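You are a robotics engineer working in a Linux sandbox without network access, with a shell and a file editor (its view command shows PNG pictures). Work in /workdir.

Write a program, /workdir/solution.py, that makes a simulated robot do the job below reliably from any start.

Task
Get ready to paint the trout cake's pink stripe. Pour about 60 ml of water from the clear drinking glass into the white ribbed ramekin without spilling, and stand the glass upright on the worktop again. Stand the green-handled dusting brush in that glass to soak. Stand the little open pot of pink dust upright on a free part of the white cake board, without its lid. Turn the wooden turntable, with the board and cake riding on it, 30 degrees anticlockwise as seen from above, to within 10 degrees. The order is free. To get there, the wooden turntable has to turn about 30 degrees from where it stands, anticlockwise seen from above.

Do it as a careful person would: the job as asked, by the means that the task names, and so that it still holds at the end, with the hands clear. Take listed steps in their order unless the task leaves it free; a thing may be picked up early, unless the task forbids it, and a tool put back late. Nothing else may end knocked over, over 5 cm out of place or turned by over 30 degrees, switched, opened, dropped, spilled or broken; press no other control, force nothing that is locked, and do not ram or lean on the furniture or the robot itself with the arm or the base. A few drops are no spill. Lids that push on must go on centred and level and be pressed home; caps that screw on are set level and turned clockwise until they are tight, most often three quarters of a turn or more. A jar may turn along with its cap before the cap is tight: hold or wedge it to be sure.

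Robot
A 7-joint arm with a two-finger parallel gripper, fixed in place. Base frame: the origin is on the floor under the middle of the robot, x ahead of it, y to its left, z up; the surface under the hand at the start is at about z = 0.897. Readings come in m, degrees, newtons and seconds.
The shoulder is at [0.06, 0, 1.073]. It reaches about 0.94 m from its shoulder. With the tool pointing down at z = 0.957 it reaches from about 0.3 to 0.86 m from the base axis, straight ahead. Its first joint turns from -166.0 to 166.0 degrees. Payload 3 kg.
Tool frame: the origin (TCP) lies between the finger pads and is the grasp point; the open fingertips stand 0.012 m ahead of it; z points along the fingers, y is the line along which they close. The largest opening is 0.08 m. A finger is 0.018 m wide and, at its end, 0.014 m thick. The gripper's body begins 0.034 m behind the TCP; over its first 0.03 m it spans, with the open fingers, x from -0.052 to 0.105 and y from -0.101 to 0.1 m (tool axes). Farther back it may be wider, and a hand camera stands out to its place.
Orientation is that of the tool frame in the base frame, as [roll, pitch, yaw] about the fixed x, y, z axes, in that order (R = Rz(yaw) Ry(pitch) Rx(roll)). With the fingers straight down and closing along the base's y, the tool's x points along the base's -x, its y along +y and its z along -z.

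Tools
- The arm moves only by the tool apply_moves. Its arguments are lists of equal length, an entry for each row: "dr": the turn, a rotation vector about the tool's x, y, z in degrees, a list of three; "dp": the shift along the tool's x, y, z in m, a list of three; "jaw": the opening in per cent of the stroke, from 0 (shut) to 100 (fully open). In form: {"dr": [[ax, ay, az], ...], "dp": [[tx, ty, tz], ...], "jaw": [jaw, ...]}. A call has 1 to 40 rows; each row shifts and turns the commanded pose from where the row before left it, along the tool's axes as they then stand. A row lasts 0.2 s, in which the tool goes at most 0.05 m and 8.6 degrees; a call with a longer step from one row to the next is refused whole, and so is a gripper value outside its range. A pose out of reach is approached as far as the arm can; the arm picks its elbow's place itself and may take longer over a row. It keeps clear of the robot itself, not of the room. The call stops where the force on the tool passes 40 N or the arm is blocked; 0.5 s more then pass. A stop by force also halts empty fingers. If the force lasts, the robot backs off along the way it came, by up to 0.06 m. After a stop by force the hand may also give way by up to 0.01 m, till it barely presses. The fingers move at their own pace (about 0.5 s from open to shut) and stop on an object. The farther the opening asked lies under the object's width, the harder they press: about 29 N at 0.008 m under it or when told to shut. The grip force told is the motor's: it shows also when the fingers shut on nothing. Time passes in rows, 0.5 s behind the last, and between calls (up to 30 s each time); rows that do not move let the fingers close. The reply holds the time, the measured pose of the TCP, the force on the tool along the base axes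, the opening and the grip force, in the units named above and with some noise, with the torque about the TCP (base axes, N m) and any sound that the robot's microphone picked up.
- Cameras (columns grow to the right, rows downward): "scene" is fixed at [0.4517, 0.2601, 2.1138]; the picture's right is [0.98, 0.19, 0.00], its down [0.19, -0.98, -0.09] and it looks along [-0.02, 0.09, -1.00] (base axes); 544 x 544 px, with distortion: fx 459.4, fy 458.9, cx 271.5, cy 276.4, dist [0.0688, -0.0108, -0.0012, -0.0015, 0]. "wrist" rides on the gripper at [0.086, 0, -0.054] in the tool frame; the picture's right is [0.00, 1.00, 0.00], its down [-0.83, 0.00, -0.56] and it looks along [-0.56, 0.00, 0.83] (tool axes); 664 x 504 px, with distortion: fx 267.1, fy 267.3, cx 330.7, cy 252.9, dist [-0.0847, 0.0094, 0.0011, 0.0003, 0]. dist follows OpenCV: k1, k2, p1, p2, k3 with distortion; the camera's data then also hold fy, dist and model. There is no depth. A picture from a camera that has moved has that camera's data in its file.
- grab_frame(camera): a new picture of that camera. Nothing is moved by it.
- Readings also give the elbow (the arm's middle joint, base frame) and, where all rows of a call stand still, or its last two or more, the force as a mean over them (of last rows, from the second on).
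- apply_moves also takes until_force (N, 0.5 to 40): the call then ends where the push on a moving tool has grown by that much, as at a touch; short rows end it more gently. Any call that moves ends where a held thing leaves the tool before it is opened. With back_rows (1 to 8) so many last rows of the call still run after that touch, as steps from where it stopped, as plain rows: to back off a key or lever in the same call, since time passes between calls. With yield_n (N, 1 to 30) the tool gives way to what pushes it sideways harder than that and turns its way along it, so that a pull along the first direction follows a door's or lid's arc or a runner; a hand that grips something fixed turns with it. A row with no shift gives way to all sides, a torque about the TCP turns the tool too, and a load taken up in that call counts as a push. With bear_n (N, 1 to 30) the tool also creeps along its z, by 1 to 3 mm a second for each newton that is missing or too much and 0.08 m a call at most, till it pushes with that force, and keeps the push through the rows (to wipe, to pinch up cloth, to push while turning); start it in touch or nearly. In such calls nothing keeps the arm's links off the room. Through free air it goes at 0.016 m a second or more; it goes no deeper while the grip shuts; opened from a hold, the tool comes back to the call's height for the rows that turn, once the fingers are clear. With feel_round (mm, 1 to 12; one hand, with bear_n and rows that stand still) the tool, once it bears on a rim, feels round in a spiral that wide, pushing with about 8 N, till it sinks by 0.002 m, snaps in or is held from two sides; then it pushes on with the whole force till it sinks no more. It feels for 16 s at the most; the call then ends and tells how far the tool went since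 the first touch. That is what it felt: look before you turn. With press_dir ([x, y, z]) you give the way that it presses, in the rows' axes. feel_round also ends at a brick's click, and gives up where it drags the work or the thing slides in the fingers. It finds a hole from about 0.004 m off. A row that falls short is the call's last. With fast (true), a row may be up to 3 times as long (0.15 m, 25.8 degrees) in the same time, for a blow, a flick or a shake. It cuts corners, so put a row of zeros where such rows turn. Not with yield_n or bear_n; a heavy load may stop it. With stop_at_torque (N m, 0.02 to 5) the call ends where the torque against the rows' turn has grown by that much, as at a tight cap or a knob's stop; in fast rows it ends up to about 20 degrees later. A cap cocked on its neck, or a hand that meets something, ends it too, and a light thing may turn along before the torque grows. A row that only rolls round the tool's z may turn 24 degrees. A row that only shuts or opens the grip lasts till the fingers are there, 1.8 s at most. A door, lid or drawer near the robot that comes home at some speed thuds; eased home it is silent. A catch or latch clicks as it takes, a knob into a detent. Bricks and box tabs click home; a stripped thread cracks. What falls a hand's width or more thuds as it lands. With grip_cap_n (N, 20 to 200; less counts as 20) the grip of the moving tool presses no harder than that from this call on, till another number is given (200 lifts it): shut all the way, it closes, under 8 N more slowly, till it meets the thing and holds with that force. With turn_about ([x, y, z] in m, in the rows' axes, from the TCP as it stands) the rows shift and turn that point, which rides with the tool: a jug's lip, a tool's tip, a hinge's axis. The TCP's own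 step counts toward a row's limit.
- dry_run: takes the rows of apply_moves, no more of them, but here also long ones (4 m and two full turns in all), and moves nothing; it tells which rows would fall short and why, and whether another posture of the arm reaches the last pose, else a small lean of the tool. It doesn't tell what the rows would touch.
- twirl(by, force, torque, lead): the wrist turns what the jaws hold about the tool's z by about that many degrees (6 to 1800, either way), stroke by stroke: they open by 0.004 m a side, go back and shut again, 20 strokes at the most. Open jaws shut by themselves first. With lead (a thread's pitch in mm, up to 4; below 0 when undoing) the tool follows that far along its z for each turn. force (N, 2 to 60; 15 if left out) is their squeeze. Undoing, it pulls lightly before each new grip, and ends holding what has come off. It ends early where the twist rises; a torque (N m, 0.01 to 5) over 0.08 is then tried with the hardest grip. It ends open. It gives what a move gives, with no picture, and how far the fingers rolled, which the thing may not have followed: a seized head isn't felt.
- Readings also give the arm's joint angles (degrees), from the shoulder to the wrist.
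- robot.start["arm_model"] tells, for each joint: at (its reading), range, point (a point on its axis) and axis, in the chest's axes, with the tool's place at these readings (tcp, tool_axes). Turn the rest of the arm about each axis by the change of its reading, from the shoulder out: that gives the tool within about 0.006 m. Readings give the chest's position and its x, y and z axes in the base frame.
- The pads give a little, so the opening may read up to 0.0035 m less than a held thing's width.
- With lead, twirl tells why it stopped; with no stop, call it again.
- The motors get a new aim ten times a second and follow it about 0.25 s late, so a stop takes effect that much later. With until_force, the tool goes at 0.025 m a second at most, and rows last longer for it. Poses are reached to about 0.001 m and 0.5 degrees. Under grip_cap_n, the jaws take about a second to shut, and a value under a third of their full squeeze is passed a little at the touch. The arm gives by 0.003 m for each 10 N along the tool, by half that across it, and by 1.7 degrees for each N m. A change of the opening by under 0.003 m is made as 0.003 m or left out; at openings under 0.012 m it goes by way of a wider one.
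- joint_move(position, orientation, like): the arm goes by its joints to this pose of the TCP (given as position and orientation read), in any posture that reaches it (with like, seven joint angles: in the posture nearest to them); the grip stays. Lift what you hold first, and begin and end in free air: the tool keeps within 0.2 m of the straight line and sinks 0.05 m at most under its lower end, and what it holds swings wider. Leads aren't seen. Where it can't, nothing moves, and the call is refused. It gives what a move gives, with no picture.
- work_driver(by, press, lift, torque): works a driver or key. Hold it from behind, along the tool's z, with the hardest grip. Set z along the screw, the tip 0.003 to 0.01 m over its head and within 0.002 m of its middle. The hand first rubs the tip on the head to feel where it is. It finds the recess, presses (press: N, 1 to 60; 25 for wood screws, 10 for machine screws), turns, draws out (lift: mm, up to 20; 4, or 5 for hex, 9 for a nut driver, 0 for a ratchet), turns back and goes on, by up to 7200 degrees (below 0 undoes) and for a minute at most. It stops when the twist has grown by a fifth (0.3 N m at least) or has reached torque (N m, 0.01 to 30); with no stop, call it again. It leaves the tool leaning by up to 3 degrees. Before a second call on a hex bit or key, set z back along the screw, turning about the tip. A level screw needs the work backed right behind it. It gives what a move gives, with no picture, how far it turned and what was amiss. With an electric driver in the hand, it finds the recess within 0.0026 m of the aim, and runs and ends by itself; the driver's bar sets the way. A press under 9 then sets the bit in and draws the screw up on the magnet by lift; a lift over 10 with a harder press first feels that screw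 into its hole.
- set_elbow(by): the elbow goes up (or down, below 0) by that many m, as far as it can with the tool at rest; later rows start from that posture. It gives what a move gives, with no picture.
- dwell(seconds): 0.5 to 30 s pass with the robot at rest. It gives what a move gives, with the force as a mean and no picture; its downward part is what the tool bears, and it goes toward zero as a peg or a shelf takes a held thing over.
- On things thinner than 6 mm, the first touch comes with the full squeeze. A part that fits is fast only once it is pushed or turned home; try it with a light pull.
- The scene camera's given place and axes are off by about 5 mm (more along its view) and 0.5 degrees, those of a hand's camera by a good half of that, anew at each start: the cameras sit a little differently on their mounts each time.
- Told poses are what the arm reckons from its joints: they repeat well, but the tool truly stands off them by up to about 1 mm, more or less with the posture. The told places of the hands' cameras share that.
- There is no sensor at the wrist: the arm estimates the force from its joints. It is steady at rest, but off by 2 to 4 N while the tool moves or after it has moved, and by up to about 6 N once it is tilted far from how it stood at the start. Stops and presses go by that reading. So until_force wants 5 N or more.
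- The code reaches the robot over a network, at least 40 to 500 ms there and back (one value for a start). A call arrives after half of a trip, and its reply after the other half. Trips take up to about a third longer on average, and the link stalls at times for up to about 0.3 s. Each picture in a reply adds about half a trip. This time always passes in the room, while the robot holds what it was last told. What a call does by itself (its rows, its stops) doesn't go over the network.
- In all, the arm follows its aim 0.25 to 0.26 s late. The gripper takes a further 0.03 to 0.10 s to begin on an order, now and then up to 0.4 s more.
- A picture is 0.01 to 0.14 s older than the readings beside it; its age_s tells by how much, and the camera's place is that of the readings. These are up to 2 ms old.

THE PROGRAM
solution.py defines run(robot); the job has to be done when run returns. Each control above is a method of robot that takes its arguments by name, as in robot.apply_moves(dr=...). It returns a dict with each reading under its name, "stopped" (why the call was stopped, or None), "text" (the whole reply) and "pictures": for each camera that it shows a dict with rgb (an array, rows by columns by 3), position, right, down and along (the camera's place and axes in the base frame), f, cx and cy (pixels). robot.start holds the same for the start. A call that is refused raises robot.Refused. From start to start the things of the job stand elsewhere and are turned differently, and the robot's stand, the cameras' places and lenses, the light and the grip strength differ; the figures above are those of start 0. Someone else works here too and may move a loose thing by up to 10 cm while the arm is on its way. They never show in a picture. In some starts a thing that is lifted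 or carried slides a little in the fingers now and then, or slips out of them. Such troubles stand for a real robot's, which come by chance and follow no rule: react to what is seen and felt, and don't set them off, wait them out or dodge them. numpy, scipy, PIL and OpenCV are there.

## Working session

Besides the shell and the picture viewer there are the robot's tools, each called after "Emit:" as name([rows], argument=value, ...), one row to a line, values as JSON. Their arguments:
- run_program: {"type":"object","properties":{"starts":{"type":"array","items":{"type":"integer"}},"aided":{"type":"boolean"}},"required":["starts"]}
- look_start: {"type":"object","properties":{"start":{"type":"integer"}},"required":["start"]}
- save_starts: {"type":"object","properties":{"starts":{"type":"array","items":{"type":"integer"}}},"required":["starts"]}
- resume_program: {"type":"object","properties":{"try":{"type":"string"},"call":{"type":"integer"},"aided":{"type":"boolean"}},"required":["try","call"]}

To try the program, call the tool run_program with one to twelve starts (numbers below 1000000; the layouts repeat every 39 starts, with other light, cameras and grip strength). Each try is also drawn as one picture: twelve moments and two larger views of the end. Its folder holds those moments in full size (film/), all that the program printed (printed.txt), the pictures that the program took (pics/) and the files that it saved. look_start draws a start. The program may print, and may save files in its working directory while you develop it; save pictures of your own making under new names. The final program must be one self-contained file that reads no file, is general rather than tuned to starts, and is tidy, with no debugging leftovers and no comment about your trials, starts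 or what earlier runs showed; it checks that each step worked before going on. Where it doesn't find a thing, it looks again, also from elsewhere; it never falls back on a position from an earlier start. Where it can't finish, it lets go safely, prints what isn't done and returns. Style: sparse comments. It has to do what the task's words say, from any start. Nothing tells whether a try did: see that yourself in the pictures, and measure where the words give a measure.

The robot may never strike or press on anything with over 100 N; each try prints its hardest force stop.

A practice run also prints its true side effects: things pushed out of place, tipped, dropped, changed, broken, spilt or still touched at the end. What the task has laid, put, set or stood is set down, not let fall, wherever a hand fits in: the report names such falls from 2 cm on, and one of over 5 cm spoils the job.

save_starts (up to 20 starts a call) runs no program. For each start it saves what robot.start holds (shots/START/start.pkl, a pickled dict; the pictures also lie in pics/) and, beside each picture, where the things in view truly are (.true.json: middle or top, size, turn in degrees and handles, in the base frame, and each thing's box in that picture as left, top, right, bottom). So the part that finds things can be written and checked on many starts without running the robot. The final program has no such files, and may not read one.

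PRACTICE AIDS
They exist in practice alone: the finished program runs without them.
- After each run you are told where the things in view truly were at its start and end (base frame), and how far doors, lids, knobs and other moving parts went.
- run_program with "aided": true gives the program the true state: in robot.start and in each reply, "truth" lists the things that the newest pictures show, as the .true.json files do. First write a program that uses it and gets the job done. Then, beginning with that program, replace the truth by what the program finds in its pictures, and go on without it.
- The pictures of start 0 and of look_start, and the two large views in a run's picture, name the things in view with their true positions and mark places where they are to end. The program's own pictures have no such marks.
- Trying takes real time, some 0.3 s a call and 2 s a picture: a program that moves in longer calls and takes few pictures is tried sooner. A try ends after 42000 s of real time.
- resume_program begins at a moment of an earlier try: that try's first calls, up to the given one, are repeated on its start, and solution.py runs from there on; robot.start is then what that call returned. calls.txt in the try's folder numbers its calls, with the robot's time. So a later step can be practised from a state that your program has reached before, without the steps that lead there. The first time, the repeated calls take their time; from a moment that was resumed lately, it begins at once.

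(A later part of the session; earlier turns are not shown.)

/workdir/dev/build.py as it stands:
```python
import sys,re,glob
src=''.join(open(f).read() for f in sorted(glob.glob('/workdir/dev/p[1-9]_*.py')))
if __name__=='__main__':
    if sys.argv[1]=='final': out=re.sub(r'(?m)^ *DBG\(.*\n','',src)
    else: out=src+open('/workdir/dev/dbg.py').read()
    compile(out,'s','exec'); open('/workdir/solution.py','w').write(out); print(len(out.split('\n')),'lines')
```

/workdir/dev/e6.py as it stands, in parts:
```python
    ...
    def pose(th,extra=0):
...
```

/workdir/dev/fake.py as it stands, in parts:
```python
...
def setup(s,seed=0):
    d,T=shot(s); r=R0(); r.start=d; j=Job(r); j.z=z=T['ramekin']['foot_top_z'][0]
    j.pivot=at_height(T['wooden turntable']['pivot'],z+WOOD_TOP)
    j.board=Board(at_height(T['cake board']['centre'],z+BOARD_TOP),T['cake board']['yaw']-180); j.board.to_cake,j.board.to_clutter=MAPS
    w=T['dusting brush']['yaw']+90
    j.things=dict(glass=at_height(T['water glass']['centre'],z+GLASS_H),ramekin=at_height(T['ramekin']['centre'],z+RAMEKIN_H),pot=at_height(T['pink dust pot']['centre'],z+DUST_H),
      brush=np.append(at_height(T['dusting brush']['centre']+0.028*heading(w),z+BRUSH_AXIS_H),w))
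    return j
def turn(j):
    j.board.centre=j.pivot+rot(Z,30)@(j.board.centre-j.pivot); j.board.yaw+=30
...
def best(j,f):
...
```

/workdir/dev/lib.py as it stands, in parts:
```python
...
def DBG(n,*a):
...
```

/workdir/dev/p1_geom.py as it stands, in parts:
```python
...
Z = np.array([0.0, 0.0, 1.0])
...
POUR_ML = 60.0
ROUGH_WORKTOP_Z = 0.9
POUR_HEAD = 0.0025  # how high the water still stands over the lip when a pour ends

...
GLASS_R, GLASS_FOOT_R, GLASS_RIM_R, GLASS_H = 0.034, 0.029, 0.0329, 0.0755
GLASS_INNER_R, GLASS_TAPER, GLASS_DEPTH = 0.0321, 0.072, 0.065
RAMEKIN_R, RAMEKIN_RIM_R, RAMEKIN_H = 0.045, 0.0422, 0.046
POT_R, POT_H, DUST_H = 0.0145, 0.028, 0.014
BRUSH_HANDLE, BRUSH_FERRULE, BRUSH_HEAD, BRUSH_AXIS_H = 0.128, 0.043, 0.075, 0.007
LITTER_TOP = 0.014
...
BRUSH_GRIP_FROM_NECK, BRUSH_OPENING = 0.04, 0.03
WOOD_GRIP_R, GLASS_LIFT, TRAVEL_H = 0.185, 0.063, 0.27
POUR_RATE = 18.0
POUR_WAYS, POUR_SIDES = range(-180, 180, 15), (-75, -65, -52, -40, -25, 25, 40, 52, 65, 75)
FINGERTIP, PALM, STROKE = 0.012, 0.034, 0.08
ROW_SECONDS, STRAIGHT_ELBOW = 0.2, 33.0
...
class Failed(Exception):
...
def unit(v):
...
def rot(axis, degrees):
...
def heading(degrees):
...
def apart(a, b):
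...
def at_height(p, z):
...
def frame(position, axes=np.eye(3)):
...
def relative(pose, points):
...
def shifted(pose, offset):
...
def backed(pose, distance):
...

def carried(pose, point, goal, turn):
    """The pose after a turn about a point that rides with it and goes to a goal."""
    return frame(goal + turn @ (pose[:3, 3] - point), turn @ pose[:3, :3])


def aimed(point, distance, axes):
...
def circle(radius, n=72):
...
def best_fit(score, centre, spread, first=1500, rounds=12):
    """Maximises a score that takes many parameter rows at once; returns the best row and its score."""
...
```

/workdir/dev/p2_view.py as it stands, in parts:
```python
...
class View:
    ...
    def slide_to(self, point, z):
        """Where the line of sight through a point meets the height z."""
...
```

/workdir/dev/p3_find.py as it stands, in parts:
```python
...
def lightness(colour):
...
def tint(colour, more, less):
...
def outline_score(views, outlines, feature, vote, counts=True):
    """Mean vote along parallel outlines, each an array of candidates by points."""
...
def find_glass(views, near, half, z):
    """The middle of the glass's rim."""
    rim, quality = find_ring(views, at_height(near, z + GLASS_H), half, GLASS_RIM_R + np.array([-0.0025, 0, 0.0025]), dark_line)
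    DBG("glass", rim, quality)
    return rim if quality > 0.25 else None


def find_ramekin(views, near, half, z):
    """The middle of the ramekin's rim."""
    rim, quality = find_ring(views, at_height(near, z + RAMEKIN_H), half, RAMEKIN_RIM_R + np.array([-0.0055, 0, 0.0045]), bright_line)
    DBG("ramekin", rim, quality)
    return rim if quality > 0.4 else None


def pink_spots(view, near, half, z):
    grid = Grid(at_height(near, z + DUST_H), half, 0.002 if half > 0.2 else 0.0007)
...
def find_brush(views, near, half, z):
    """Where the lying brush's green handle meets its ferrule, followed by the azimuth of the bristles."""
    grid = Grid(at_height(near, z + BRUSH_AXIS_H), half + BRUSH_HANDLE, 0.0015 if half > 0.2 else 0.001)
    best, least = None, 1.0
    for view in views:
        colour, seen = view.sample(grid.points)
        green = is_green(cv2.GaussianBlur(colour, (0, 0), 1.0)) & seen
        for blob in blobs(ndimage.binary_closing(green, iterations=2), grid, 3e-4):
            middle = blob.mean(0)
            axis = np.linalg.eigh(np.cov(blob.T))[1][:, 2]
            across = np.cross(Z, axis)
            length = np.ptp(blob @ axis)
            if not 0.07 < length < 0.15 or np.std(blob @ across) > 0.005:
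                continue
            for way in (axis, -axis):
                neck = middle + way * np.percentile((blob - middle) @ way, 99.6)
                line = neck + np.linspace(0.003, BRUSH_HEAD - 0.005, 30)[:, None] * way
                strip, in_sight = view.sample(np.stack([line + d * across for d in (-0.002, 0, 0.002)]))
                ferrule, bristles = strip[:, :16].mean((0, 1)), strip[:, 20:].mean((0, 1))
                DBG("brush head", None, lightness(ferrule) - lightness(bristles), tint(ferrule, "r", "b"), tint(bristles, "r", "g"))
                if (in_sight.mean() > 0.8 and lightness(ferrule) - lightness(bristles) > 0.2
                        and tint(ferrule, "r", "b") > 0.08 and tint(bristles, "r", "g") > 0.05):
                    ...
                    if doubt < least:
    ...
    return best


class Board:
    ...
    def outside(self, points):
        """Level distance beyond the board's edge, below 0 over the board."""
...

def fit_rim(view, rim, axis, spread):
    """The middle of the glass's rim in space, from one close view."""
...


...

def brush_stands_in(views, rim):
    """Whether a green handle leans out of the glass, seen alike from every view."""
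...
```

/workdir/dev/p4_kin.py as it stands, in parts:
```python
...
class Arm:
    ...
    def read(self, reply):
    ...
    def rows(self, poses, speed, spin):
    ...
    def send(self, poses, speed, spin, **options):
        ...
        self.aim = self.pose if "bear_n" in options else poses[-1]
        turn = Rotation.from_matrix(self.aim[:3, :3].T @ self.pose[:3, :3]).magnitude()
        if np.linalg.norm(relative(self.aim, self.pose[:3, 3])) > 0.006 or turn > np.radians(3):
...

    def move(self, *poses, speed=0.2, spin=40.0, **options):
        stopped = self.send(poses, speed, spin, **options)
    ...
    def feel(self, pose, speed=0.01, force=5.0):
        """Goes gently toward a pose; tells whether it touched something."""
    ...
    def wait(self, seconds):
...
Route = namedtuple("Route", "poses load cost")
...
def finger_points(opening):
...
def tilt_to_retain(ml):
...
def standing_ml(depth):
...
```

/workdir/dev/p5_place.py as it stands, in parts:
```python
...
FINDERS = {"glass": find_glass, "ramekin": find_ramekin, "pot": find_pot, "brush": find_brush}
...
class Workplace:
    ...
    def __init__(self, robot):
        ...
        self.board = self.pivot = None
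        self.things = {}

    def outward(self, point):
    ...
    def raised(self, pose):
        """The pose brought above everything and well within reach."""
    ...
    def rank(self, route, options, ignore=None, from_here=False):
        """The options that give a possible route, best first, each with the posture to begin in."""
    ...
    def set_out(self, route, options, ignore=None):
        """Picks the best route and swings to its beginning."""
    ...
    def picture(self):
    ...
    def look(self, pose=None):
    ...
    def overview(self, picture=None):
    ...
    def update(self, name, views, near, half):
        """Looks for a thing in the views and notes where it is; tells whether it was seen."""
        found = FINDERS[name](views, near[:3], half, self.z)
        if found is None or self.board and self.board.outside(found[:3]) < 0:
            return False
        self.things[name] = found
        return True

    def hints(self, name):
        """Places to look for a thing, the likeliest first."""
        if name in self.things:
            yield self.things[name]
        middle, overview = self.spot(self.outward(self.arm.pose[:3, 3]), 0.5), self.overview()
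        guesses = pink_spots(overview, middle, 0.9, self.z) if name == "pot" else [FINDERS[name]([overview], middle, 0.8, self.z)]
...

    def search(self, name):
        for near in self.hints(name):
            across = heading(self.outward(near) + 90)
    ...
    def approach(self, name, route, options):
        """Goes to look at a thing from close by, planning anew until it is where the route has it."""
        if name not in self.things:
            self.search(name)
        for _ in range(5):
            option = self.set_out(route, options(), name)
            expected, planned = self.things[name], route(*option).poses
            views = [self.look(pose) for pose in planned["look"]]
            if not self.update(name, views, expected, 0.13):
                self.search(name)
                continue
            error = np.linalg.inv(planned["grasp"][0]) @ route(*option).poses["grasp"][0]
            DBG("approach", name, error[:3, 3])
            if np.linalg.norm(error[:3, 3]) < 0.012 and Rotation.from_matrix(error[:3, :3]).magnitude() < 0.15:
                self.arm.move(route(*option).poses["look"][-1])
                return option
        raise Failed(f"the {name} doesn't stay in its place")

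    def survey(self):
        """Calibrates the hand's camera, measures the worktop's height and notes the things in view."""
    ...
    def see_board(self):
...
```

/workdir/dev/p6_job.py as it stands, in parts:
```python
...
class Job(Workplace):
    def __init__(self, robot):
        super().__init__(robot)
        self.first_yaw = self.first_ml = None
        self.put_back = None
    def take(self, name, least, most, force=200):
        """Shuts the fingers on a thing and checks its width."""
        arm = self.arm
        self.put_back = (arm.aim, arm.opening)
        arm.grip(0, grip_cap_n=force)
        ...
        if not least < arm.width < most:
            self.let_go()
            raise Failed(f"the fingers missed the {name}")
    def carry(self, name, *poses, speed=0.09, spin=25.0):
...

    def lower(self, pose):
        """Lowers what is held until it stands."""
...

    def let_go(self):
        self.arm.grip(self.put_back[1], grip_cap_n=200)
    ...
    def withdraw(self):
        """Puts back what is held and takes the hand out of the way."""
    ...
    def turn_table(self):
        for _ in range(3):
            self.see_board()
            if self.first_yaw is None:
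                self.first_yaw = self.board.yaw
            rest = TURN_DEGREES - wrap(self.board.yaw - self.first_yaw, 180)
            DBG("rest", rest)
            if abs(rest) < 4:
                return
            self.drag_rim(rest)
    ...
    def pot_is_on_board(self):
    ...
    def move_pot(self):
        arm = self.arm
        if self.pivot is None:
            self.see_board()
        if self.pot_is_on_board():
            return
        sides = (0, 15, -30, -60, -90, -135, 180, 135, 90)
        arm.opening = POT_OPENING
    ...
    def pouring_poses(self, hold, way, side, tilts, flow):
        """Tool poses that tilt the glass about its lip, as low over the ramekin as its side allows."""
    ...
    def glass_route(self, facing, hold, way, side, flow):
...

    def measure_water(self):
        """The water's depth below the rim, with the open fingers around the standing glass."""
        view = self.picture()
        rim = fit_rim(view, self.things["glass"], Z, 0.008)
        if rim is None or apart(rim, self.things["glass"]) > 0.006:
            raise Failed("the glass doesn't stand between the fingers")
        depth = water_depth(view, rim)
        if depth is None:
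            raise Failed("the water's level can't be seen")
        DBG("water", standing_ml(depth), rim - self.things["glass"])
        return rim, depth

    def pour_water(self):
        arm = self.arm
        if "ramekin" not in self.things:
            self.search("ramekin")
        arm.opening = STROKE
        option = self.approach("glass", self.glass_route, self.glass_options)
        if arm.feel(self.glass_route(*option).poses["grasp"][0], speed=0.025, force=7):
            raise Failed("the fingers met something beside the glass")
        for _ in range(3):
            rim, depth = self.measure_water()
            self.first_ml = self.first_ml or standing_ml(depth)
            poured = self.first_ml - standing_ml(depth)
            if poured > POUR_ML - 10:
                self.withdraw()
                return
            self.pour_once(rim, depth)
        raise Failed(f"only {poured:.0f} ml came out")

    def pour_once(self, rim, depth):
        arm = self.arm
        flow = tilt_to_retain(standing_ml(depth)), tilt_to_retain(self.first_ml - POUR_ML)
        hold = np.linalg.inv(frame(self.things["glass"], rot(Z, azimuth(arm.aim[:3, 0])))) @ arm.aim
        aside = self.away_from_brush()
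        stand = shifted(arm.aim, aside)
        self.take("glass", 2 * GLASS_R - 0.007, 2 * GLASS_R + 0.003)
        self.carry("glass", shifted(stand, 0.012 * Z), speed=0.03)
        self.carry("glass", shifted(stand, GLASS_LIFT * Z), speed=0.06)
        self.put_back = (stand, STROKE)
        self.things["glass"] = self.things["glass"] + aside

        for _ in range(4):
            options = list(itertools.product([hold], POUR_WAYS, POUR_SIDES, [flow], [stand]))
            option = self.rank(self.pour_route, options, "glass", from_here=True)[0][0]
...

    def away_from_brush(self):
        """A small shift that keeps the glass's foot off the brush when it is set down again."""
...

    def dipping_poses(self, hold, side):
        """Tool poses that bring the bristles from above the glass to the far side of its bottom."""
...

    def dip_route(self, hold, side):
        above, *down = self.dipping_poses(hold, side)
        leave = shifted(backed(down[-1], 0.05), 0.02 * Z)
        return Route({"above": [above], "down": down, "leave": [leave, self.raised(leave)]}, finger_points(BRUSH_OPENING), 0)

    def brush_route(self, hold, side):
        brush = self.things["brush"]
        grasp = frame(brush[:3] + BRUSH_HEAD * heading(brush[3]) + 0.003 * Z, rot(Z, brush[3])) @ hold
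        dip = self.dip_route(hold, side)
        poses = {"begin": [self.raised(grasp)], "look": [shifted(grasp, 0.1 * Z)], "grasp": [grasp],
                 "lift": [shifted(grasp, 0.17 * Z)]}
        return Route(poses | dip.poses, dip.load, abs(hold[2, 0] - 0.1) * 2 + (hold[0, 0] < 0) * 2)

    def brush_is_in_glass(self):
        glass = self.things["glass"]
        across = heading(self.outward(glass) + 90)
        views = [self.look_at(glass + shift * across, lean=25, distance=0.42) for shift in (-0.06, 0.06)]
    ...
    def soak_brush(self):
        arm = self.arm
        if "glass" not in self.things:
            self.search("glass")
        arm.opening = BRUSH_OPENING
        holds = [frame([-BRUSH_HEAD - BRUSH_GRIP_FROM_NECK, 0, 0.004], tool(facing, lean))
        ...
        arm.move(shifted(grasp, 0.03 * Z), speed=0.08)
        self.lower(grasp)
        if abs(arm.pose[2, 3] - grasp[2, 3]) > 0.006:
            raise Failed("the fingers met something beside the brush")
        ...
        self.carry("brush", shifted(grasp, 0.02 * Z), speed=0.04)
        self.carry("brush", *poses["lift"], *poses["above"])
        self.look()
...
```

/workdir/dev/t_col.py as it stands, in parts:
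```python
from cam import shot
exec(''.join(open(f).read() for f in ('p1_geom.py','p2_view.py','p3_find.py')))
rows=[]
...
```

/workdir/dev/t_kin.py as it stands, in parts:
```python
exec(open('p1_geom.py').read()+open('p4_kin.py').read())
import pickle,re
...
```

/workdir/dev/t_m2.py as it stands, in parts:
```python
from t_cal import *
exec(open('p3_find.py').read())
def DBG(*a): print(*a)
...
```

```bash
cd /workdir/runs; grep -v "TRUE\|rank" 015_start4/log.txt | grep -B4 -A1 "trouble" | cut -c1-130; for r in 015_start9 015_start10 014_start37 015_start1; do echo $r $(grep "TRUE water glass" $r/log.txt | tail -1|cut -c25-70); sed -n '/take brush/,$p' $r/log.txt | grep "TRUE dusting\|apply" | tail -n +5| head -9 | cut -c1-120; done; for r in 015_start8 015_start1 015_start3; do echo $r; grep "rank pour_route" $r/log.txt | tail -1 | cut -c1-80; sed -n '/held glass/,/lower/p' $r/log.txt | grep "TRUE water\|apply" | head -6| cut -c1-120; done
```

```text
    wood True -0.0001
22 apply t47 31 [0.3652, 0.4189, 0.9461] q[ 51   5   3 132   0  42 -55] w0.0000 F[ 0  0 11]  
23 apply t49 6 [0.3645, 0.4181, 1.0603] q[ 50  -4   4 125   0  59 -55] w0.0000 F[ 0  0 -1]  
24 apply t50 3 [0.3642, 0.4192, 1.1618] q[ 50  -8   4 114   0  74 -55] w0.0000 F[0 3 1]  
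    trouble turn the turntable the arm fell short
25 joint t52 0 [0.2518, 0.5827, 1.242] q[ 70  21   3  63  -1 106   1] w0.0000 F[ 3  1 -2]  
015_start9 [ 0.602 0.039 0.945 125. 0. ] inh
102 apply t228 17 [0.6055, 0.0782, 1.0268] q[  26    7  -33  124   60   68 -124] w0.0101 F[ 0 -1  2]  
        TRUE dusting brush [  0.605   0.08    1.012 175.     31.   ] inhand [10.3  0.7 10.8]
105 apply t232 4 [0.6055, 0.078, 1.0259] q[  26    7  -33  124   61   68 -124] w0.0300 F[0 1 0]  
        TRUE dusting brush [  0.606   0.086   1.008 175.     44.   ] inhand [ 8.6  0.4 17.6]
106 apply t234 6 [0.6009, 0.0396, 1.0786] q[  24    2  -35  121   54   74 -120] w0.0300 F[0 2 0]  
107 apply t236 3 [0.6005, 0.0394, 1.1784] q[  23   -4  -34  114   49   80 -109] w0.0300 F[-1  0  0]  
015_start10 [ 0.638 0.081 0.943 -51. 0. ] inh
95 apply t192 17 [0.6403, 0.1158, 1.0238] q[  20   13  -23  116   61   70 -123] w0.0101 F[ 0 -1 -2]  
        TRUE dusting brush [  0.641   0.118   1.009 178.     30.   ] inhand [ 9.9 -0.6 11.2]
98 apply t195 4 [0.6402, 0.1158, 1.0238] q[  20   13  -23  116   61   70 -123] w0.0302 F[ 0 -1 -2]  
        TRUE dusting brush [   0.642    0.118    1.    -179.      35.   ] inhand [16.8 -1.7 17. ]
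99 apply t197 6 [0.638, 0.0772, 1.0759] q[  17   10  -25  113   56   76 -119] w0.0302 F[ 0 -1 -1]  
100 apply t198 3 [0.6384, 0.0778, 1.1754] q[  16    4  -24  106   52   82 -109] w0.0302 F[-1  1  0]  
014_start37 [ 0.528 0.229 0.945 125. 0. ] inh
111 apply t232 17 [0.5495, 0.2013, 1.0276] q[ 36   6   4 128 -67  74 -49] w0.0100 F[-2 -1  3]  
        TRUE dusting brush [ 0.551  0.199  1.018 36.    30.   ] inhand [-7.2  0.1  6.9]
114 apply t236 4 [0.5494, 0.2014, 1.0276] q[ 36   6   4 128 -67  74 -49] w0.0300 F[-2 -1  3]  
        TRUE dusting brush [ 0.55   0.198  1.002 34.    36.   ] inhand [-21.1   1.5  14.8]
115 apply t238 6 [0.5229, 0.2374, 1.071] q[ 39   3   7 125 -62  81 -52] w0.0300 F[-1 -1  2]  
116 apply t239 3 [0.5229, 0.237, 1.1795] q[ 39  -4   8 118 -60  87 -64] w0.0300 F[ 0 -1  3]  
015_start1 [ 0.394 0.065 0.943 97. 1. ] inhand [
98 apply t202 17 [0.4066, 0.0341, 1.0236] q[ -8 -34  34 161 -40  56 116] w0.0097 F[0 0 0]  
        TRUE dusting brush [ 0.408  0.032  1.009 21.    30.   ] inhand [ 9.7  0.6 11.2]
101 apply t206 4 [0.4066, 0.0342, 1.0239] q[ -8 -34  34 161 -40  56 116] w0.0300 F[0 0 0]  
        TRUE dusting brush [ 0.41   0.031  1.    19.    35.   ] inhand [15.7  2.1 18.5]
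102 apply t207 6 [0.3934, 0.07, 1.0759] q[ -2 -39  35 156 -32  66 110] w0.0300 F[-1  0  1]  
103 apply t209 4 [0.4723, 0.0856, 1.1758] q[ -9 -29  35 136 -36  74 103] w0.0300 F[1 1 0]  
015_start8
    rank pour_route 17 240 2.5939 (((<lean45> -75 40 (39.7385 60.3215) <lean45>)
45 apply t91 14 [0.79, 0.4007, 1.0229] q[  16   44   20   73  -37   39 -116] w0.0661 F[ 1 -1  0]  
        TRUE water glass [   0.788    0.404    1.001 -104.      18.   ] inhand [-13.1   1.8  17.9]
46 apply t96 22 [0.79, 0.4009, 1.0231] q[  16   44   19   73  -38   38 -116] w0.0661 F[-1 -1 -2]  
        TRUE water glass [   0.789    0.404    1.001 -104.      16.   ] inhand [-12.7   1.6  18.3]
48 apply t103 14 [0.7431, 0.4515, 1.0257] q[ 32  40   8  77 -57  42 -99] w0.0661 F[ 0 -1 -1]  
        TRUE water glass [   0.747    0.449    1.003 -103.       3.   ] inhand [-13.1   2.   19. ]
015_start1
    rank pour_route 61 240 2.4501 (((<lean35> -75 25 (40.4450 60.9608) <lean35>)
46 apply t91 14 [0.706, 0.1323, 1.0245] q[   5   15    8  112  -17   39 -112] w0.0659 F[-1  1 -3]  
        TRUE water glass [  0.704   0.138   1.004 161.     20.   ] inhand [-10.9   0.1  18.4]
47 apply t96 22 [0.7054, 0.1329, 1.0251] q[   6   14    8  112  -19   38 -111] w0.0659 F[-1  1 -2]  
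49 apply t102 14 [0.6784, 0.1947, 1.0279] q[ 18  14   5 112 -46  47 -86] w0.0659 F[-1 -1 -2]  
        TRUE water glass [  0.68    0.194   1.007 159.      0.   ] inhand [-10.6  -0.5  18.1]
50 apply t107 21 [0.3949, 0.068, 0.9891] q[ 22 -15   3 148 -26  74 -35] w0.0659 F[1 1 0]  
015_start3
    rank pour_route 64 240 2.2102 (((<lean35> -75 25 (40.4450 60.9608) <lean35>)
45 apply t89 14 [0.6793, 0.2341, 1.0278] q[  10   15   13  111  -18   40 -112] w0.0654 F[ 1  0 -1]  
        TRUE water glass [   0.679    0.239    1.007 -157.      22.   ] inhand [-8.7 -0.7 19.5]
46 apply t94 22 [0.6783, 0.2341, 1.0276] q[  10   15   13  111  -21   39 -110] w0.0651 F[ 0  0 -1]  
        TRUE water glass [   0.678    0.239    1.006 -157.      20.   ] inhand [-9.5 -0.9 20. ]
48 apply t100 14 [0.6411, 0.2913, 1.0301] q[ 23  14  10 111 -48  48 -85] w0.0651 F[1 0 0]  
        TRUE water glass [   0.645    0.29     1.009 -157.       1.   ] inhand [-8.9 -0.8 19.6]
```

```bash
cd /workdir/dev; python3 - <<'E'
def sub(s,a,b,new):
    i=s.index(a); j=s.index(b,i); return s[:i]+new+s[j:]
s=open('p1_geom.py').read()
s=s.replace("POUR_HEAD = 0.0025","POUR_HEAD = 0.003")
s=s.replace("def carried(",'''def difference(a, b):
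    """How far two poses are apart, in metres and in degrees."""
    turn = Rotation.from_matrix(a[:3, :3].T @ b[:3, :3]).magnitude()
    return np.array([np.linalg.norm(a[:3, 3] - b[:3, 3]), np.degrees(turn)])


def carried(''')
open('p1_geom.py','w').write(s)

s=open('p3_find.py').read()
s=sub(s,"def fit_rim","def brush_stands_in",'''def ways_round(axes, n):
    """Unit vectors all round each of the roughly upright axes."""
    across = unit(np.cross(axes, [1, 0, 0]))
    return circle(1, n) @ np.stack([across, np.cross(axes, across), axes], -2)


def fit_rim(view, rim, axis, spread):
    """The middle of the glass's rim in space, from one close view."""
    ways = ways_round(axis, 120)
    for gap in (0.0025, 0.0014):
        rim, quality = best_fit(
            lambda rows: outline_score([view], [rows[:, None] + (GLASS_RIM_R + d) * ways for d in (-gap, 0, gap)],
                                       lambda colour: 0.25 * lightness(colour), dark_line),
            rim, [spread] * 3, first=3000 if spread > 0.002 else 300)
        spread = 0.002
    DBG("rim", rim, quality)
    return rim if quality > 0.25 else None


def water_score(view, rim, axes, depths):
    """How well the water's edge shows where it would lie for each of the glass's axes and the water's depths."""
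    ways, axes, depths = ways_round(axes, 180), axes[:, None], depths[:, None, None]
    climb = -ways[..., 2:] / axes[..., 2:]
    radii = (GLASS_INNER_R - GLASS_TAPER * depths) / (1 - GLASS_TAPER * climb)
    return np.mean([outline_score([view], [rim - depths * axes + (radii + d) * (ways + climb * axes) for d in (-gap, gap)],
                                  lambda colour: tint(colour, "b", "r"), step_down)
                    for gap in (0.0005, 0.001, 0.0016)], 0)


def water_depth(view, rim):
    """How far the water's surface lies below the rim of the standing glass."""
    depths = np.arange(0.006, GLASS_DEPTH - 0.002, 0.0002)
    scores = water_score(view, rim, Z[None], depths)
    DBG("depth", depths[np.argmax(scores)], scores.max())
    return float(depths[np.argmax(scores)]) if scores.max() > 0.12 else None


def fit_held_glass(view, pose, depth):
    """The pose of the glass in the fingers, from its rim and its water, given the pose that it should have."""
    rim, slope, spread = pose[:3, 3], np.zeros(2), 0.016

    def axes(slopes):
        return unit(pose[:3, 2] + slopes @ pose[:3, :2].T)

    for _ in range(3):
        rim = fit_rim(view, rim, axes(slope), spread)
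        if rim is None:
            return pose
        slope, quality = best_fit(lambda rows: water_score(view, rim, axes(rows), np.array([depth])),
                                  [0, 0], [0.35, 0.1], first=400, rounds=4)
        slope, spread = slope * (quality > 0.2), 0.004
    DBG("slide", relative(pose, rim), np.degrees(slope), quality)
    return frame(rim, Rotation.from_rotvec(np.cross(pose[:3, 2], axes(slope))).as_matrix() @ pose[:3, :3])


''')
s=s.replace('''                line = neck + np.linspace''','''                neck -= way * max((neck - view.slide_to(neck, neck[2] + BRUSH_R)) @ way, 0)
                line = neck + np.linspace''')
s=s.replace("return rim if quality > 0.25 else None\n\n\ndef find_ramekin","return rim if quality > 0.4 else None\n\n\ndef find_ramekin")
open('p3_find.py','w').write(s)
s=open('p1_geom.py').read()
s=s.replace("BRUSH_HANDLE, BRUSH_FERRULE, BRUSH_HEAD, BRUSH_AXIS_H = 0.128, 0.043, 0.075, 0.007","BRUSH_HANDLE, BRUSH_HEAD, BRUSH_R, BRUSH_AXIS_H = 0.128, 0.075, 0.005, 0.007")
open('p1_geom.py','w').write(s)

s=open('p4_kin.py').read()
s=sub(s,"        turn = Rotation.from_matrix(self.aim[:3, :3].T","    def move(",'''        for _ in range(3):
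            if np.all(difference(self.aim, self.pose) < (0.005, 2.5)):
                return None
            self.wait(0.5)
        self.aim = self.pose
        raise Failed("the arm fell short")

''')
open('p4_kin.py','w').write(s)

s=open('p5_place.py').read()
s=s.replace("        self.things = {}\n","        self.things, self.missing = {}, set(FINDERS)\n")
s=sub(s,"        found = FINDERS[name](views","    def hints",'''        found = FINDERS[name](views, near[:3], half, self.z)
        if name == "glass" and found is not None and "ramekin" not in self.missing:
            found = found if apart(found, self.things["ramekin"]) > RAMEKIN_R else None
        if found is None or self.board and self.board.outside(found[:3]) < 0:
            self.missing.add(name)
            return False
        self.things[name] = found
        self.missing.discard(name)
        return True

''')
s=s.replace('''    def search(self, name):
''','''    def locate(self, name):
        """Searches for a thing unless it was where it was last looked for."""
        if name not in self.missing:
            return
''')
s=sub(s,"        if name not in self.things:\n            self.search","    def survey",'''        for _ in range(5):
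            self.locate(name)
            option = self.set_out(route, options(), name)
            planned = route(*option).poses
            if self.update(name, [self.look(pose) for pose in planned["look"]], self.things[name], 0.13):
                poses = route(*option).poses
                DBG("approach", name, difference(planned["grasp"][0], poses["grasp"][0])[0])
                if np.all(difference(planned["grasp"][0], poses["grasp"][0]) < (0.012, 8)):
                    self.arm.move(poses["look"][-1])
                    return option
        raise Failed(f"the {name} doesn't stay in its place")

''')
open('p5_place.py','w').write(s)

s=open('p6_job.py').read()
s=s.replace("self.first_yaw = self.first_ml = None","self.first_yaw = self.ml_to_keep = None")
s=sub(s,"    def lower(","    def let_go",'''    def bring(self, name, target, route, options):
        """Carries a thing to where its target is in sight, planning anew until that is where the route has it."""
        for _ in range(4):
            option, expected = self.rank(route, options, name, from_here=True)[0][0], self.things[target]
            self.carry(name, *route(*option).poses["ready"])
            if self.update(target, [self.look()], expected, 0.13):
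                if apart(expected, self.things[target]) < 0.012:
                    return option
            elif not self.update(target, [self.overview()], expected, 0.15):
                break
        raise Failed(f"the {target} isn't where it was")

    def lower(self, pose):
        """Goes down until the hand or its load stands firmly; returns how far above the pose that is."""
        arm, height = self.arm, np.inf
        arm.feel(shifted(pose, 0.006 * Z), speed=0.025)
        for _ in range(4):
            before = arm.pose[2, 3] - pose[2, 3]
            arm.feel(shifted(pose, -0.012 * Z), speed=0.005)
            height = arm.pose[2, 3] - pose[2, 3]
            if height < 0.002 or before - height < 0.0015:
                break
        DBG("lower", height)
        return height

''')
s=s.replace("        arm, height = self.arm, np.inf\n","        arm = self.arm\n")
s=s.replace('''        if self.pivot is None:
            self.see_board()
        if self.pot_is_on_board():
            return
''','''        self.see_board()
        if self.pot_is_on_board():
            return
''')
s=sub(s,"    def measure_water","    def away_from_brush",'''    def measure_water(self):
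        """The water's depth below the rim, with the open fingers around the standing glass."""
        view, expected = self.picture(), self.things["glass"]
        rim = fit_rim(view, expected, Z, 0.012)
        if rim is None:
            raise Failed("the glass doesn't stand between the fingers")
        self.things["glass"] = at_height(rim, expected[2])
        self.arm.move(shifted(self.arm.aim, self.things["glass"] - expected), speed=0.02)
        depth = water_depth(view, rim)
        if depth is None:
            raise Failed("the water's level can't be seen")
        DBG("water", standing_ml(depth), rim - expected)
        return depth

    def pour_water(self):
        arm = self.arm
        self.locate("ramekin")
        arm.opening = STROKE
        option = self.approach("glass", self.glass_route, self.glass_options)
        if arm.feel(self.glass_route(*option).poses["grasp"][0], speed=0.025, force=7):
            raise Failed("the fingers met something beside the glass")
        for _ in range(3):
            depth = self.measure_water()
            if self.ml_to_keep is not None and standing_ml(depth) < self.ml_to_keep + 8:
                self.withdraw()
                return
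            self.pour_once(option[1], depth)
        raise Failed("too little water comes out")

    def checked_hold(self, hold, depth):
        """The tool's pose in the glass's frame, corrected if the glass is seen to have slid."""
        expected = self.arm.pose @ np.linalg.inv(hold)
        seen = fit_held_glass(self.picture(), expected, depth)
        return hold if np.all(difference(expected, seen) < (0.004, 2.5)) else np.linalg.inv(seen) @ self.arm.pose

    def pour_once(self, hold, depth):
        arm, ml = self.arm, standing_ml(depth)
        keep = ml - POUR_ML if self.ml_to_keep is None else self.ml_to_keep
        flow = tilt_to_retain(ml), tilt_to_retain(keep)
        home = shifted(arm.aim @ np.linalg.inv(hold), self.away_from_brush())
        self.take("glass", 2 * GLASS_R - 0.007, 2 * GLASS_R + 0.003)
        self.carry("glass", shifted(home @ hold, 0.012 * Z), speed=0.03)
        self.carry("glass", shifted(home @ hold, GLASS_LIFT * Z), speed=0.06)
        self.put_back, self.things["glass"] = (home @ hold, STROKE), home[:3, 3].copy()
        _, way, side, *_ = self.bring("glass", "ramekin", self.pour_route,
                                      list(itertools.product([hold], POUR_WAYS, POUR_SIDES, [flow], [home @ hold])))
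        ready = arm.aim

        # A brisk tilt and a quick return keep the water from running down the glass.
        begin = max(flow[0] - 20, 5)
        down = np.linspace(begin, flow[1], int((flow[1] - begin) / (POUR_RATE * ROW_SECONDS)) + 1)[1:]
        up = np.maximum(flow[1] - np.array([0, 0, 0, 0, 4, 11, 19, 27, 34, 39, 42]), 0)
        self.carry("glass", *self.pouring_poses(hold, way, side, [0, begin / 2, begin], flow), speed=0.06, spin=15)
        hold = self.checked_hold(hold, depth)
        self.ml_to_keep = keep
        try:
            self.carry("glass", *self.pouring_poses(hold, way, side, [begin, *down, *up], flow), speed=0.245, spin=42.5)
            arm.wait(2)
        finally:
            self.carry("glass", *self.pouring_poses(hold, way, side, [up[-1] / 2, 0], flow), ready, speed=0.06, spin=15)
        self.carry("glass", shifted(home @ hold, GLASS_LIFT * Z), shifted(home @ hold, 0.03 * Z))
        hold = self.checked_hold(hold, brentq(lambda d: standing_ml(d) - max(keep, 1), 0, GLASS_DEPTH))
        self.carry("glass", shifted(home @ hold, 0.02 * Z), speed=0.04, spin=15)
        self.lower(home @ hold)
        self.let_go()
        arm.wait(1)

''')
s=sub(s,"    def dipping_poses","    def brush_route",'''    def dip_route(self, hold, side):
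        """Brings the bristles to the far side of the glass's bottom, with the handle close to the rim."""
        rim = self.things["glass"]
        way = self.outward(rim) + side

        def dipped(beyond, height, slant):
            tip = at_height(rim, self.z + height) + beyond * heading(way)
            return frame(tip, rot(Z, way) @ rot([0, 1, 0], 90 - slant)) @ hold

        ready = aimed(rim + 0.07 * heading(way - 90), 0.26, dipped(0, 0, 70)[:3, :3])
        down = [dipped(0, 0.075, 22), dipped(0.006, 0.04, 22), dipped(0.018, 0.012, 27)]
        leave = shifted(backed(down[-1], 0.05), 0.02 * Z)
        poses = {"ready": [ready], "above": [dipped(0, 0.11, 22)], "down": down, "leave": [leave, self.raised(leave)]}
        return Route(poses, finger_points(BRUSH_OPENING), 0)

''')
s=s.replace('''        if "glass" not in self.things:
            self.search("glass")
''','''        self.locate("glass")
''')
s=s.replace('''        self.lower(grasp)
        if abs(arm.pose[2, 3] - grasp[2, 3]) > 0.006:''','''        if abs(self.lower(grasp)) > 0.006:''')
s=sub(s,'''        self.carry("brush", *poses["lift"], *poses["above"])''',"        self.let_go()",'''        self.carry("brush", *poses["lift"])
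        option = self.bring("brush", "glass", self.dip_route, [(option[0], side) for side in range(0, 360, 20)])
        poses = self.dip_route(*option).poses
        self.carry("brush", *poses["above"])
        self.picture()
        self.carry("brush", *poses["down"][:2], speed=0.035)
        fit_rim(self.picture(), self.things["glass"], Z, 0.006)
        self.carry("brush", *poses["down"][2:], speed=0.025)
''')
s=s.replace("            for _ in range(4):\n                try:","            for _ in range(6):\n                try:")
open('p6_job.py','w').write(s)
s=open('fake.py').read()
s=s.replace("    return j\n","    j.missing=set(); j.see_board=lambda:None\n    return j\n")
open('fake.py','w').write(s)
E
cat > t_b.py <<'E'
from fake import *
for s in (0,1,2,6,14,22,26,27,32,34,37,38):
    j=setup(s); turn(j); print(s,best(j,j.soak_brush),end='; ')
E
python3 t_b.py | tr -s ' '; python3 build.py dbg; cd ../runs; for k in glass ramekin rim depth board pivot; do echo -n "$k: "; cat 01[45]*/log.txt | grep "^    $k " | awk '{print $NF}' | sort -n | awk '{a[NR]=$1} END{print NR,a[1],a[2],a[3],a[4],a[5],a[int(NR/2)],a[NR]}'; done; grep -h calib 01[45]*/log.txt | cut -c10-100 | head -8
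```

```text
0 73 2.5 L12 120 s32 ; 1 19 2.0 L6 260 s34 ; 2 40 1.0 L6 300 s-2 ; 6 61 0.8 L6 260 s-1 ; 14 25 1.6 L6 260 s34 ; 22 40 1.5 L6 280 s35 ; 26 78 2.0 L6 120 s35 ; 27 40 0.8 L6 240 s-1 ; 32 53 0.8 L6 240 s-1 ; 34 37 1.7 L6 280 s35 ; 37 50 3.9 B0 60 s0 ; 38 20 2.9 L6 0 s-37 ; 1411 lines
glass: 59 0.0623 0.2527 0.3193 0.3389 0.4514 0.8217 1.0000
ramekin: 54 0.5766 0.6348 0.6436 0.6721 0.6831 0.9105 0.9992
rim: 93 0.5312 0.5460 0.5633 0.5658 0.5770 0.6914 0.9400
depth: 39 0.4229 0.4540 0.4669 0.4693 0.4695 0.5240 0.6239
board: 54 0.9120 0.9133 0.9186 0.9201 0.9210 0.9436 1.0000
pivot: 36 0.4222 0.4222 0.4222 0.4222 0.4222 0.4333 0.4556
 3168 2564 0.0765 [ 4.55   -0.2904 -2.0541] [ 0.0249 -0.073   0.1452] 0.8978
 1990 1632 0.1045 [-0.4309 -1.3294 -0.7044] [ 0.1222 -0.1289  0.1399] 0.9017
 2132 1918 0.1310 [-1.4804 -1.2346 -3.073 ] [-0.0267 -0.0374  0.1101] 0.9064
 2092 1694 0.1301 [ 3.2289 -0.5641  2.2489] [-0.0315 -0.1317 -0.0097] 0.9088
 3088 2657 0.1137 [ 2.6271 -0.782  -2.0489] [0.1313 0.0936 0.326 ] 0.9008
 1548 1196 0.1453 [ 1.4709  1.042  -7.59  ] [-0.3311 -0.2112  0.1248] 0.9071
 2397 1982 0.0968 [-0.8344  1.7414 -0.5282] [-0.1416  0.1062  0.2813] 0.9041
 619 448 0.2236 [2.2041 0.3289 0.677 ] [ 0.2771 -0.0712 -0.1422] 0.9049
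```

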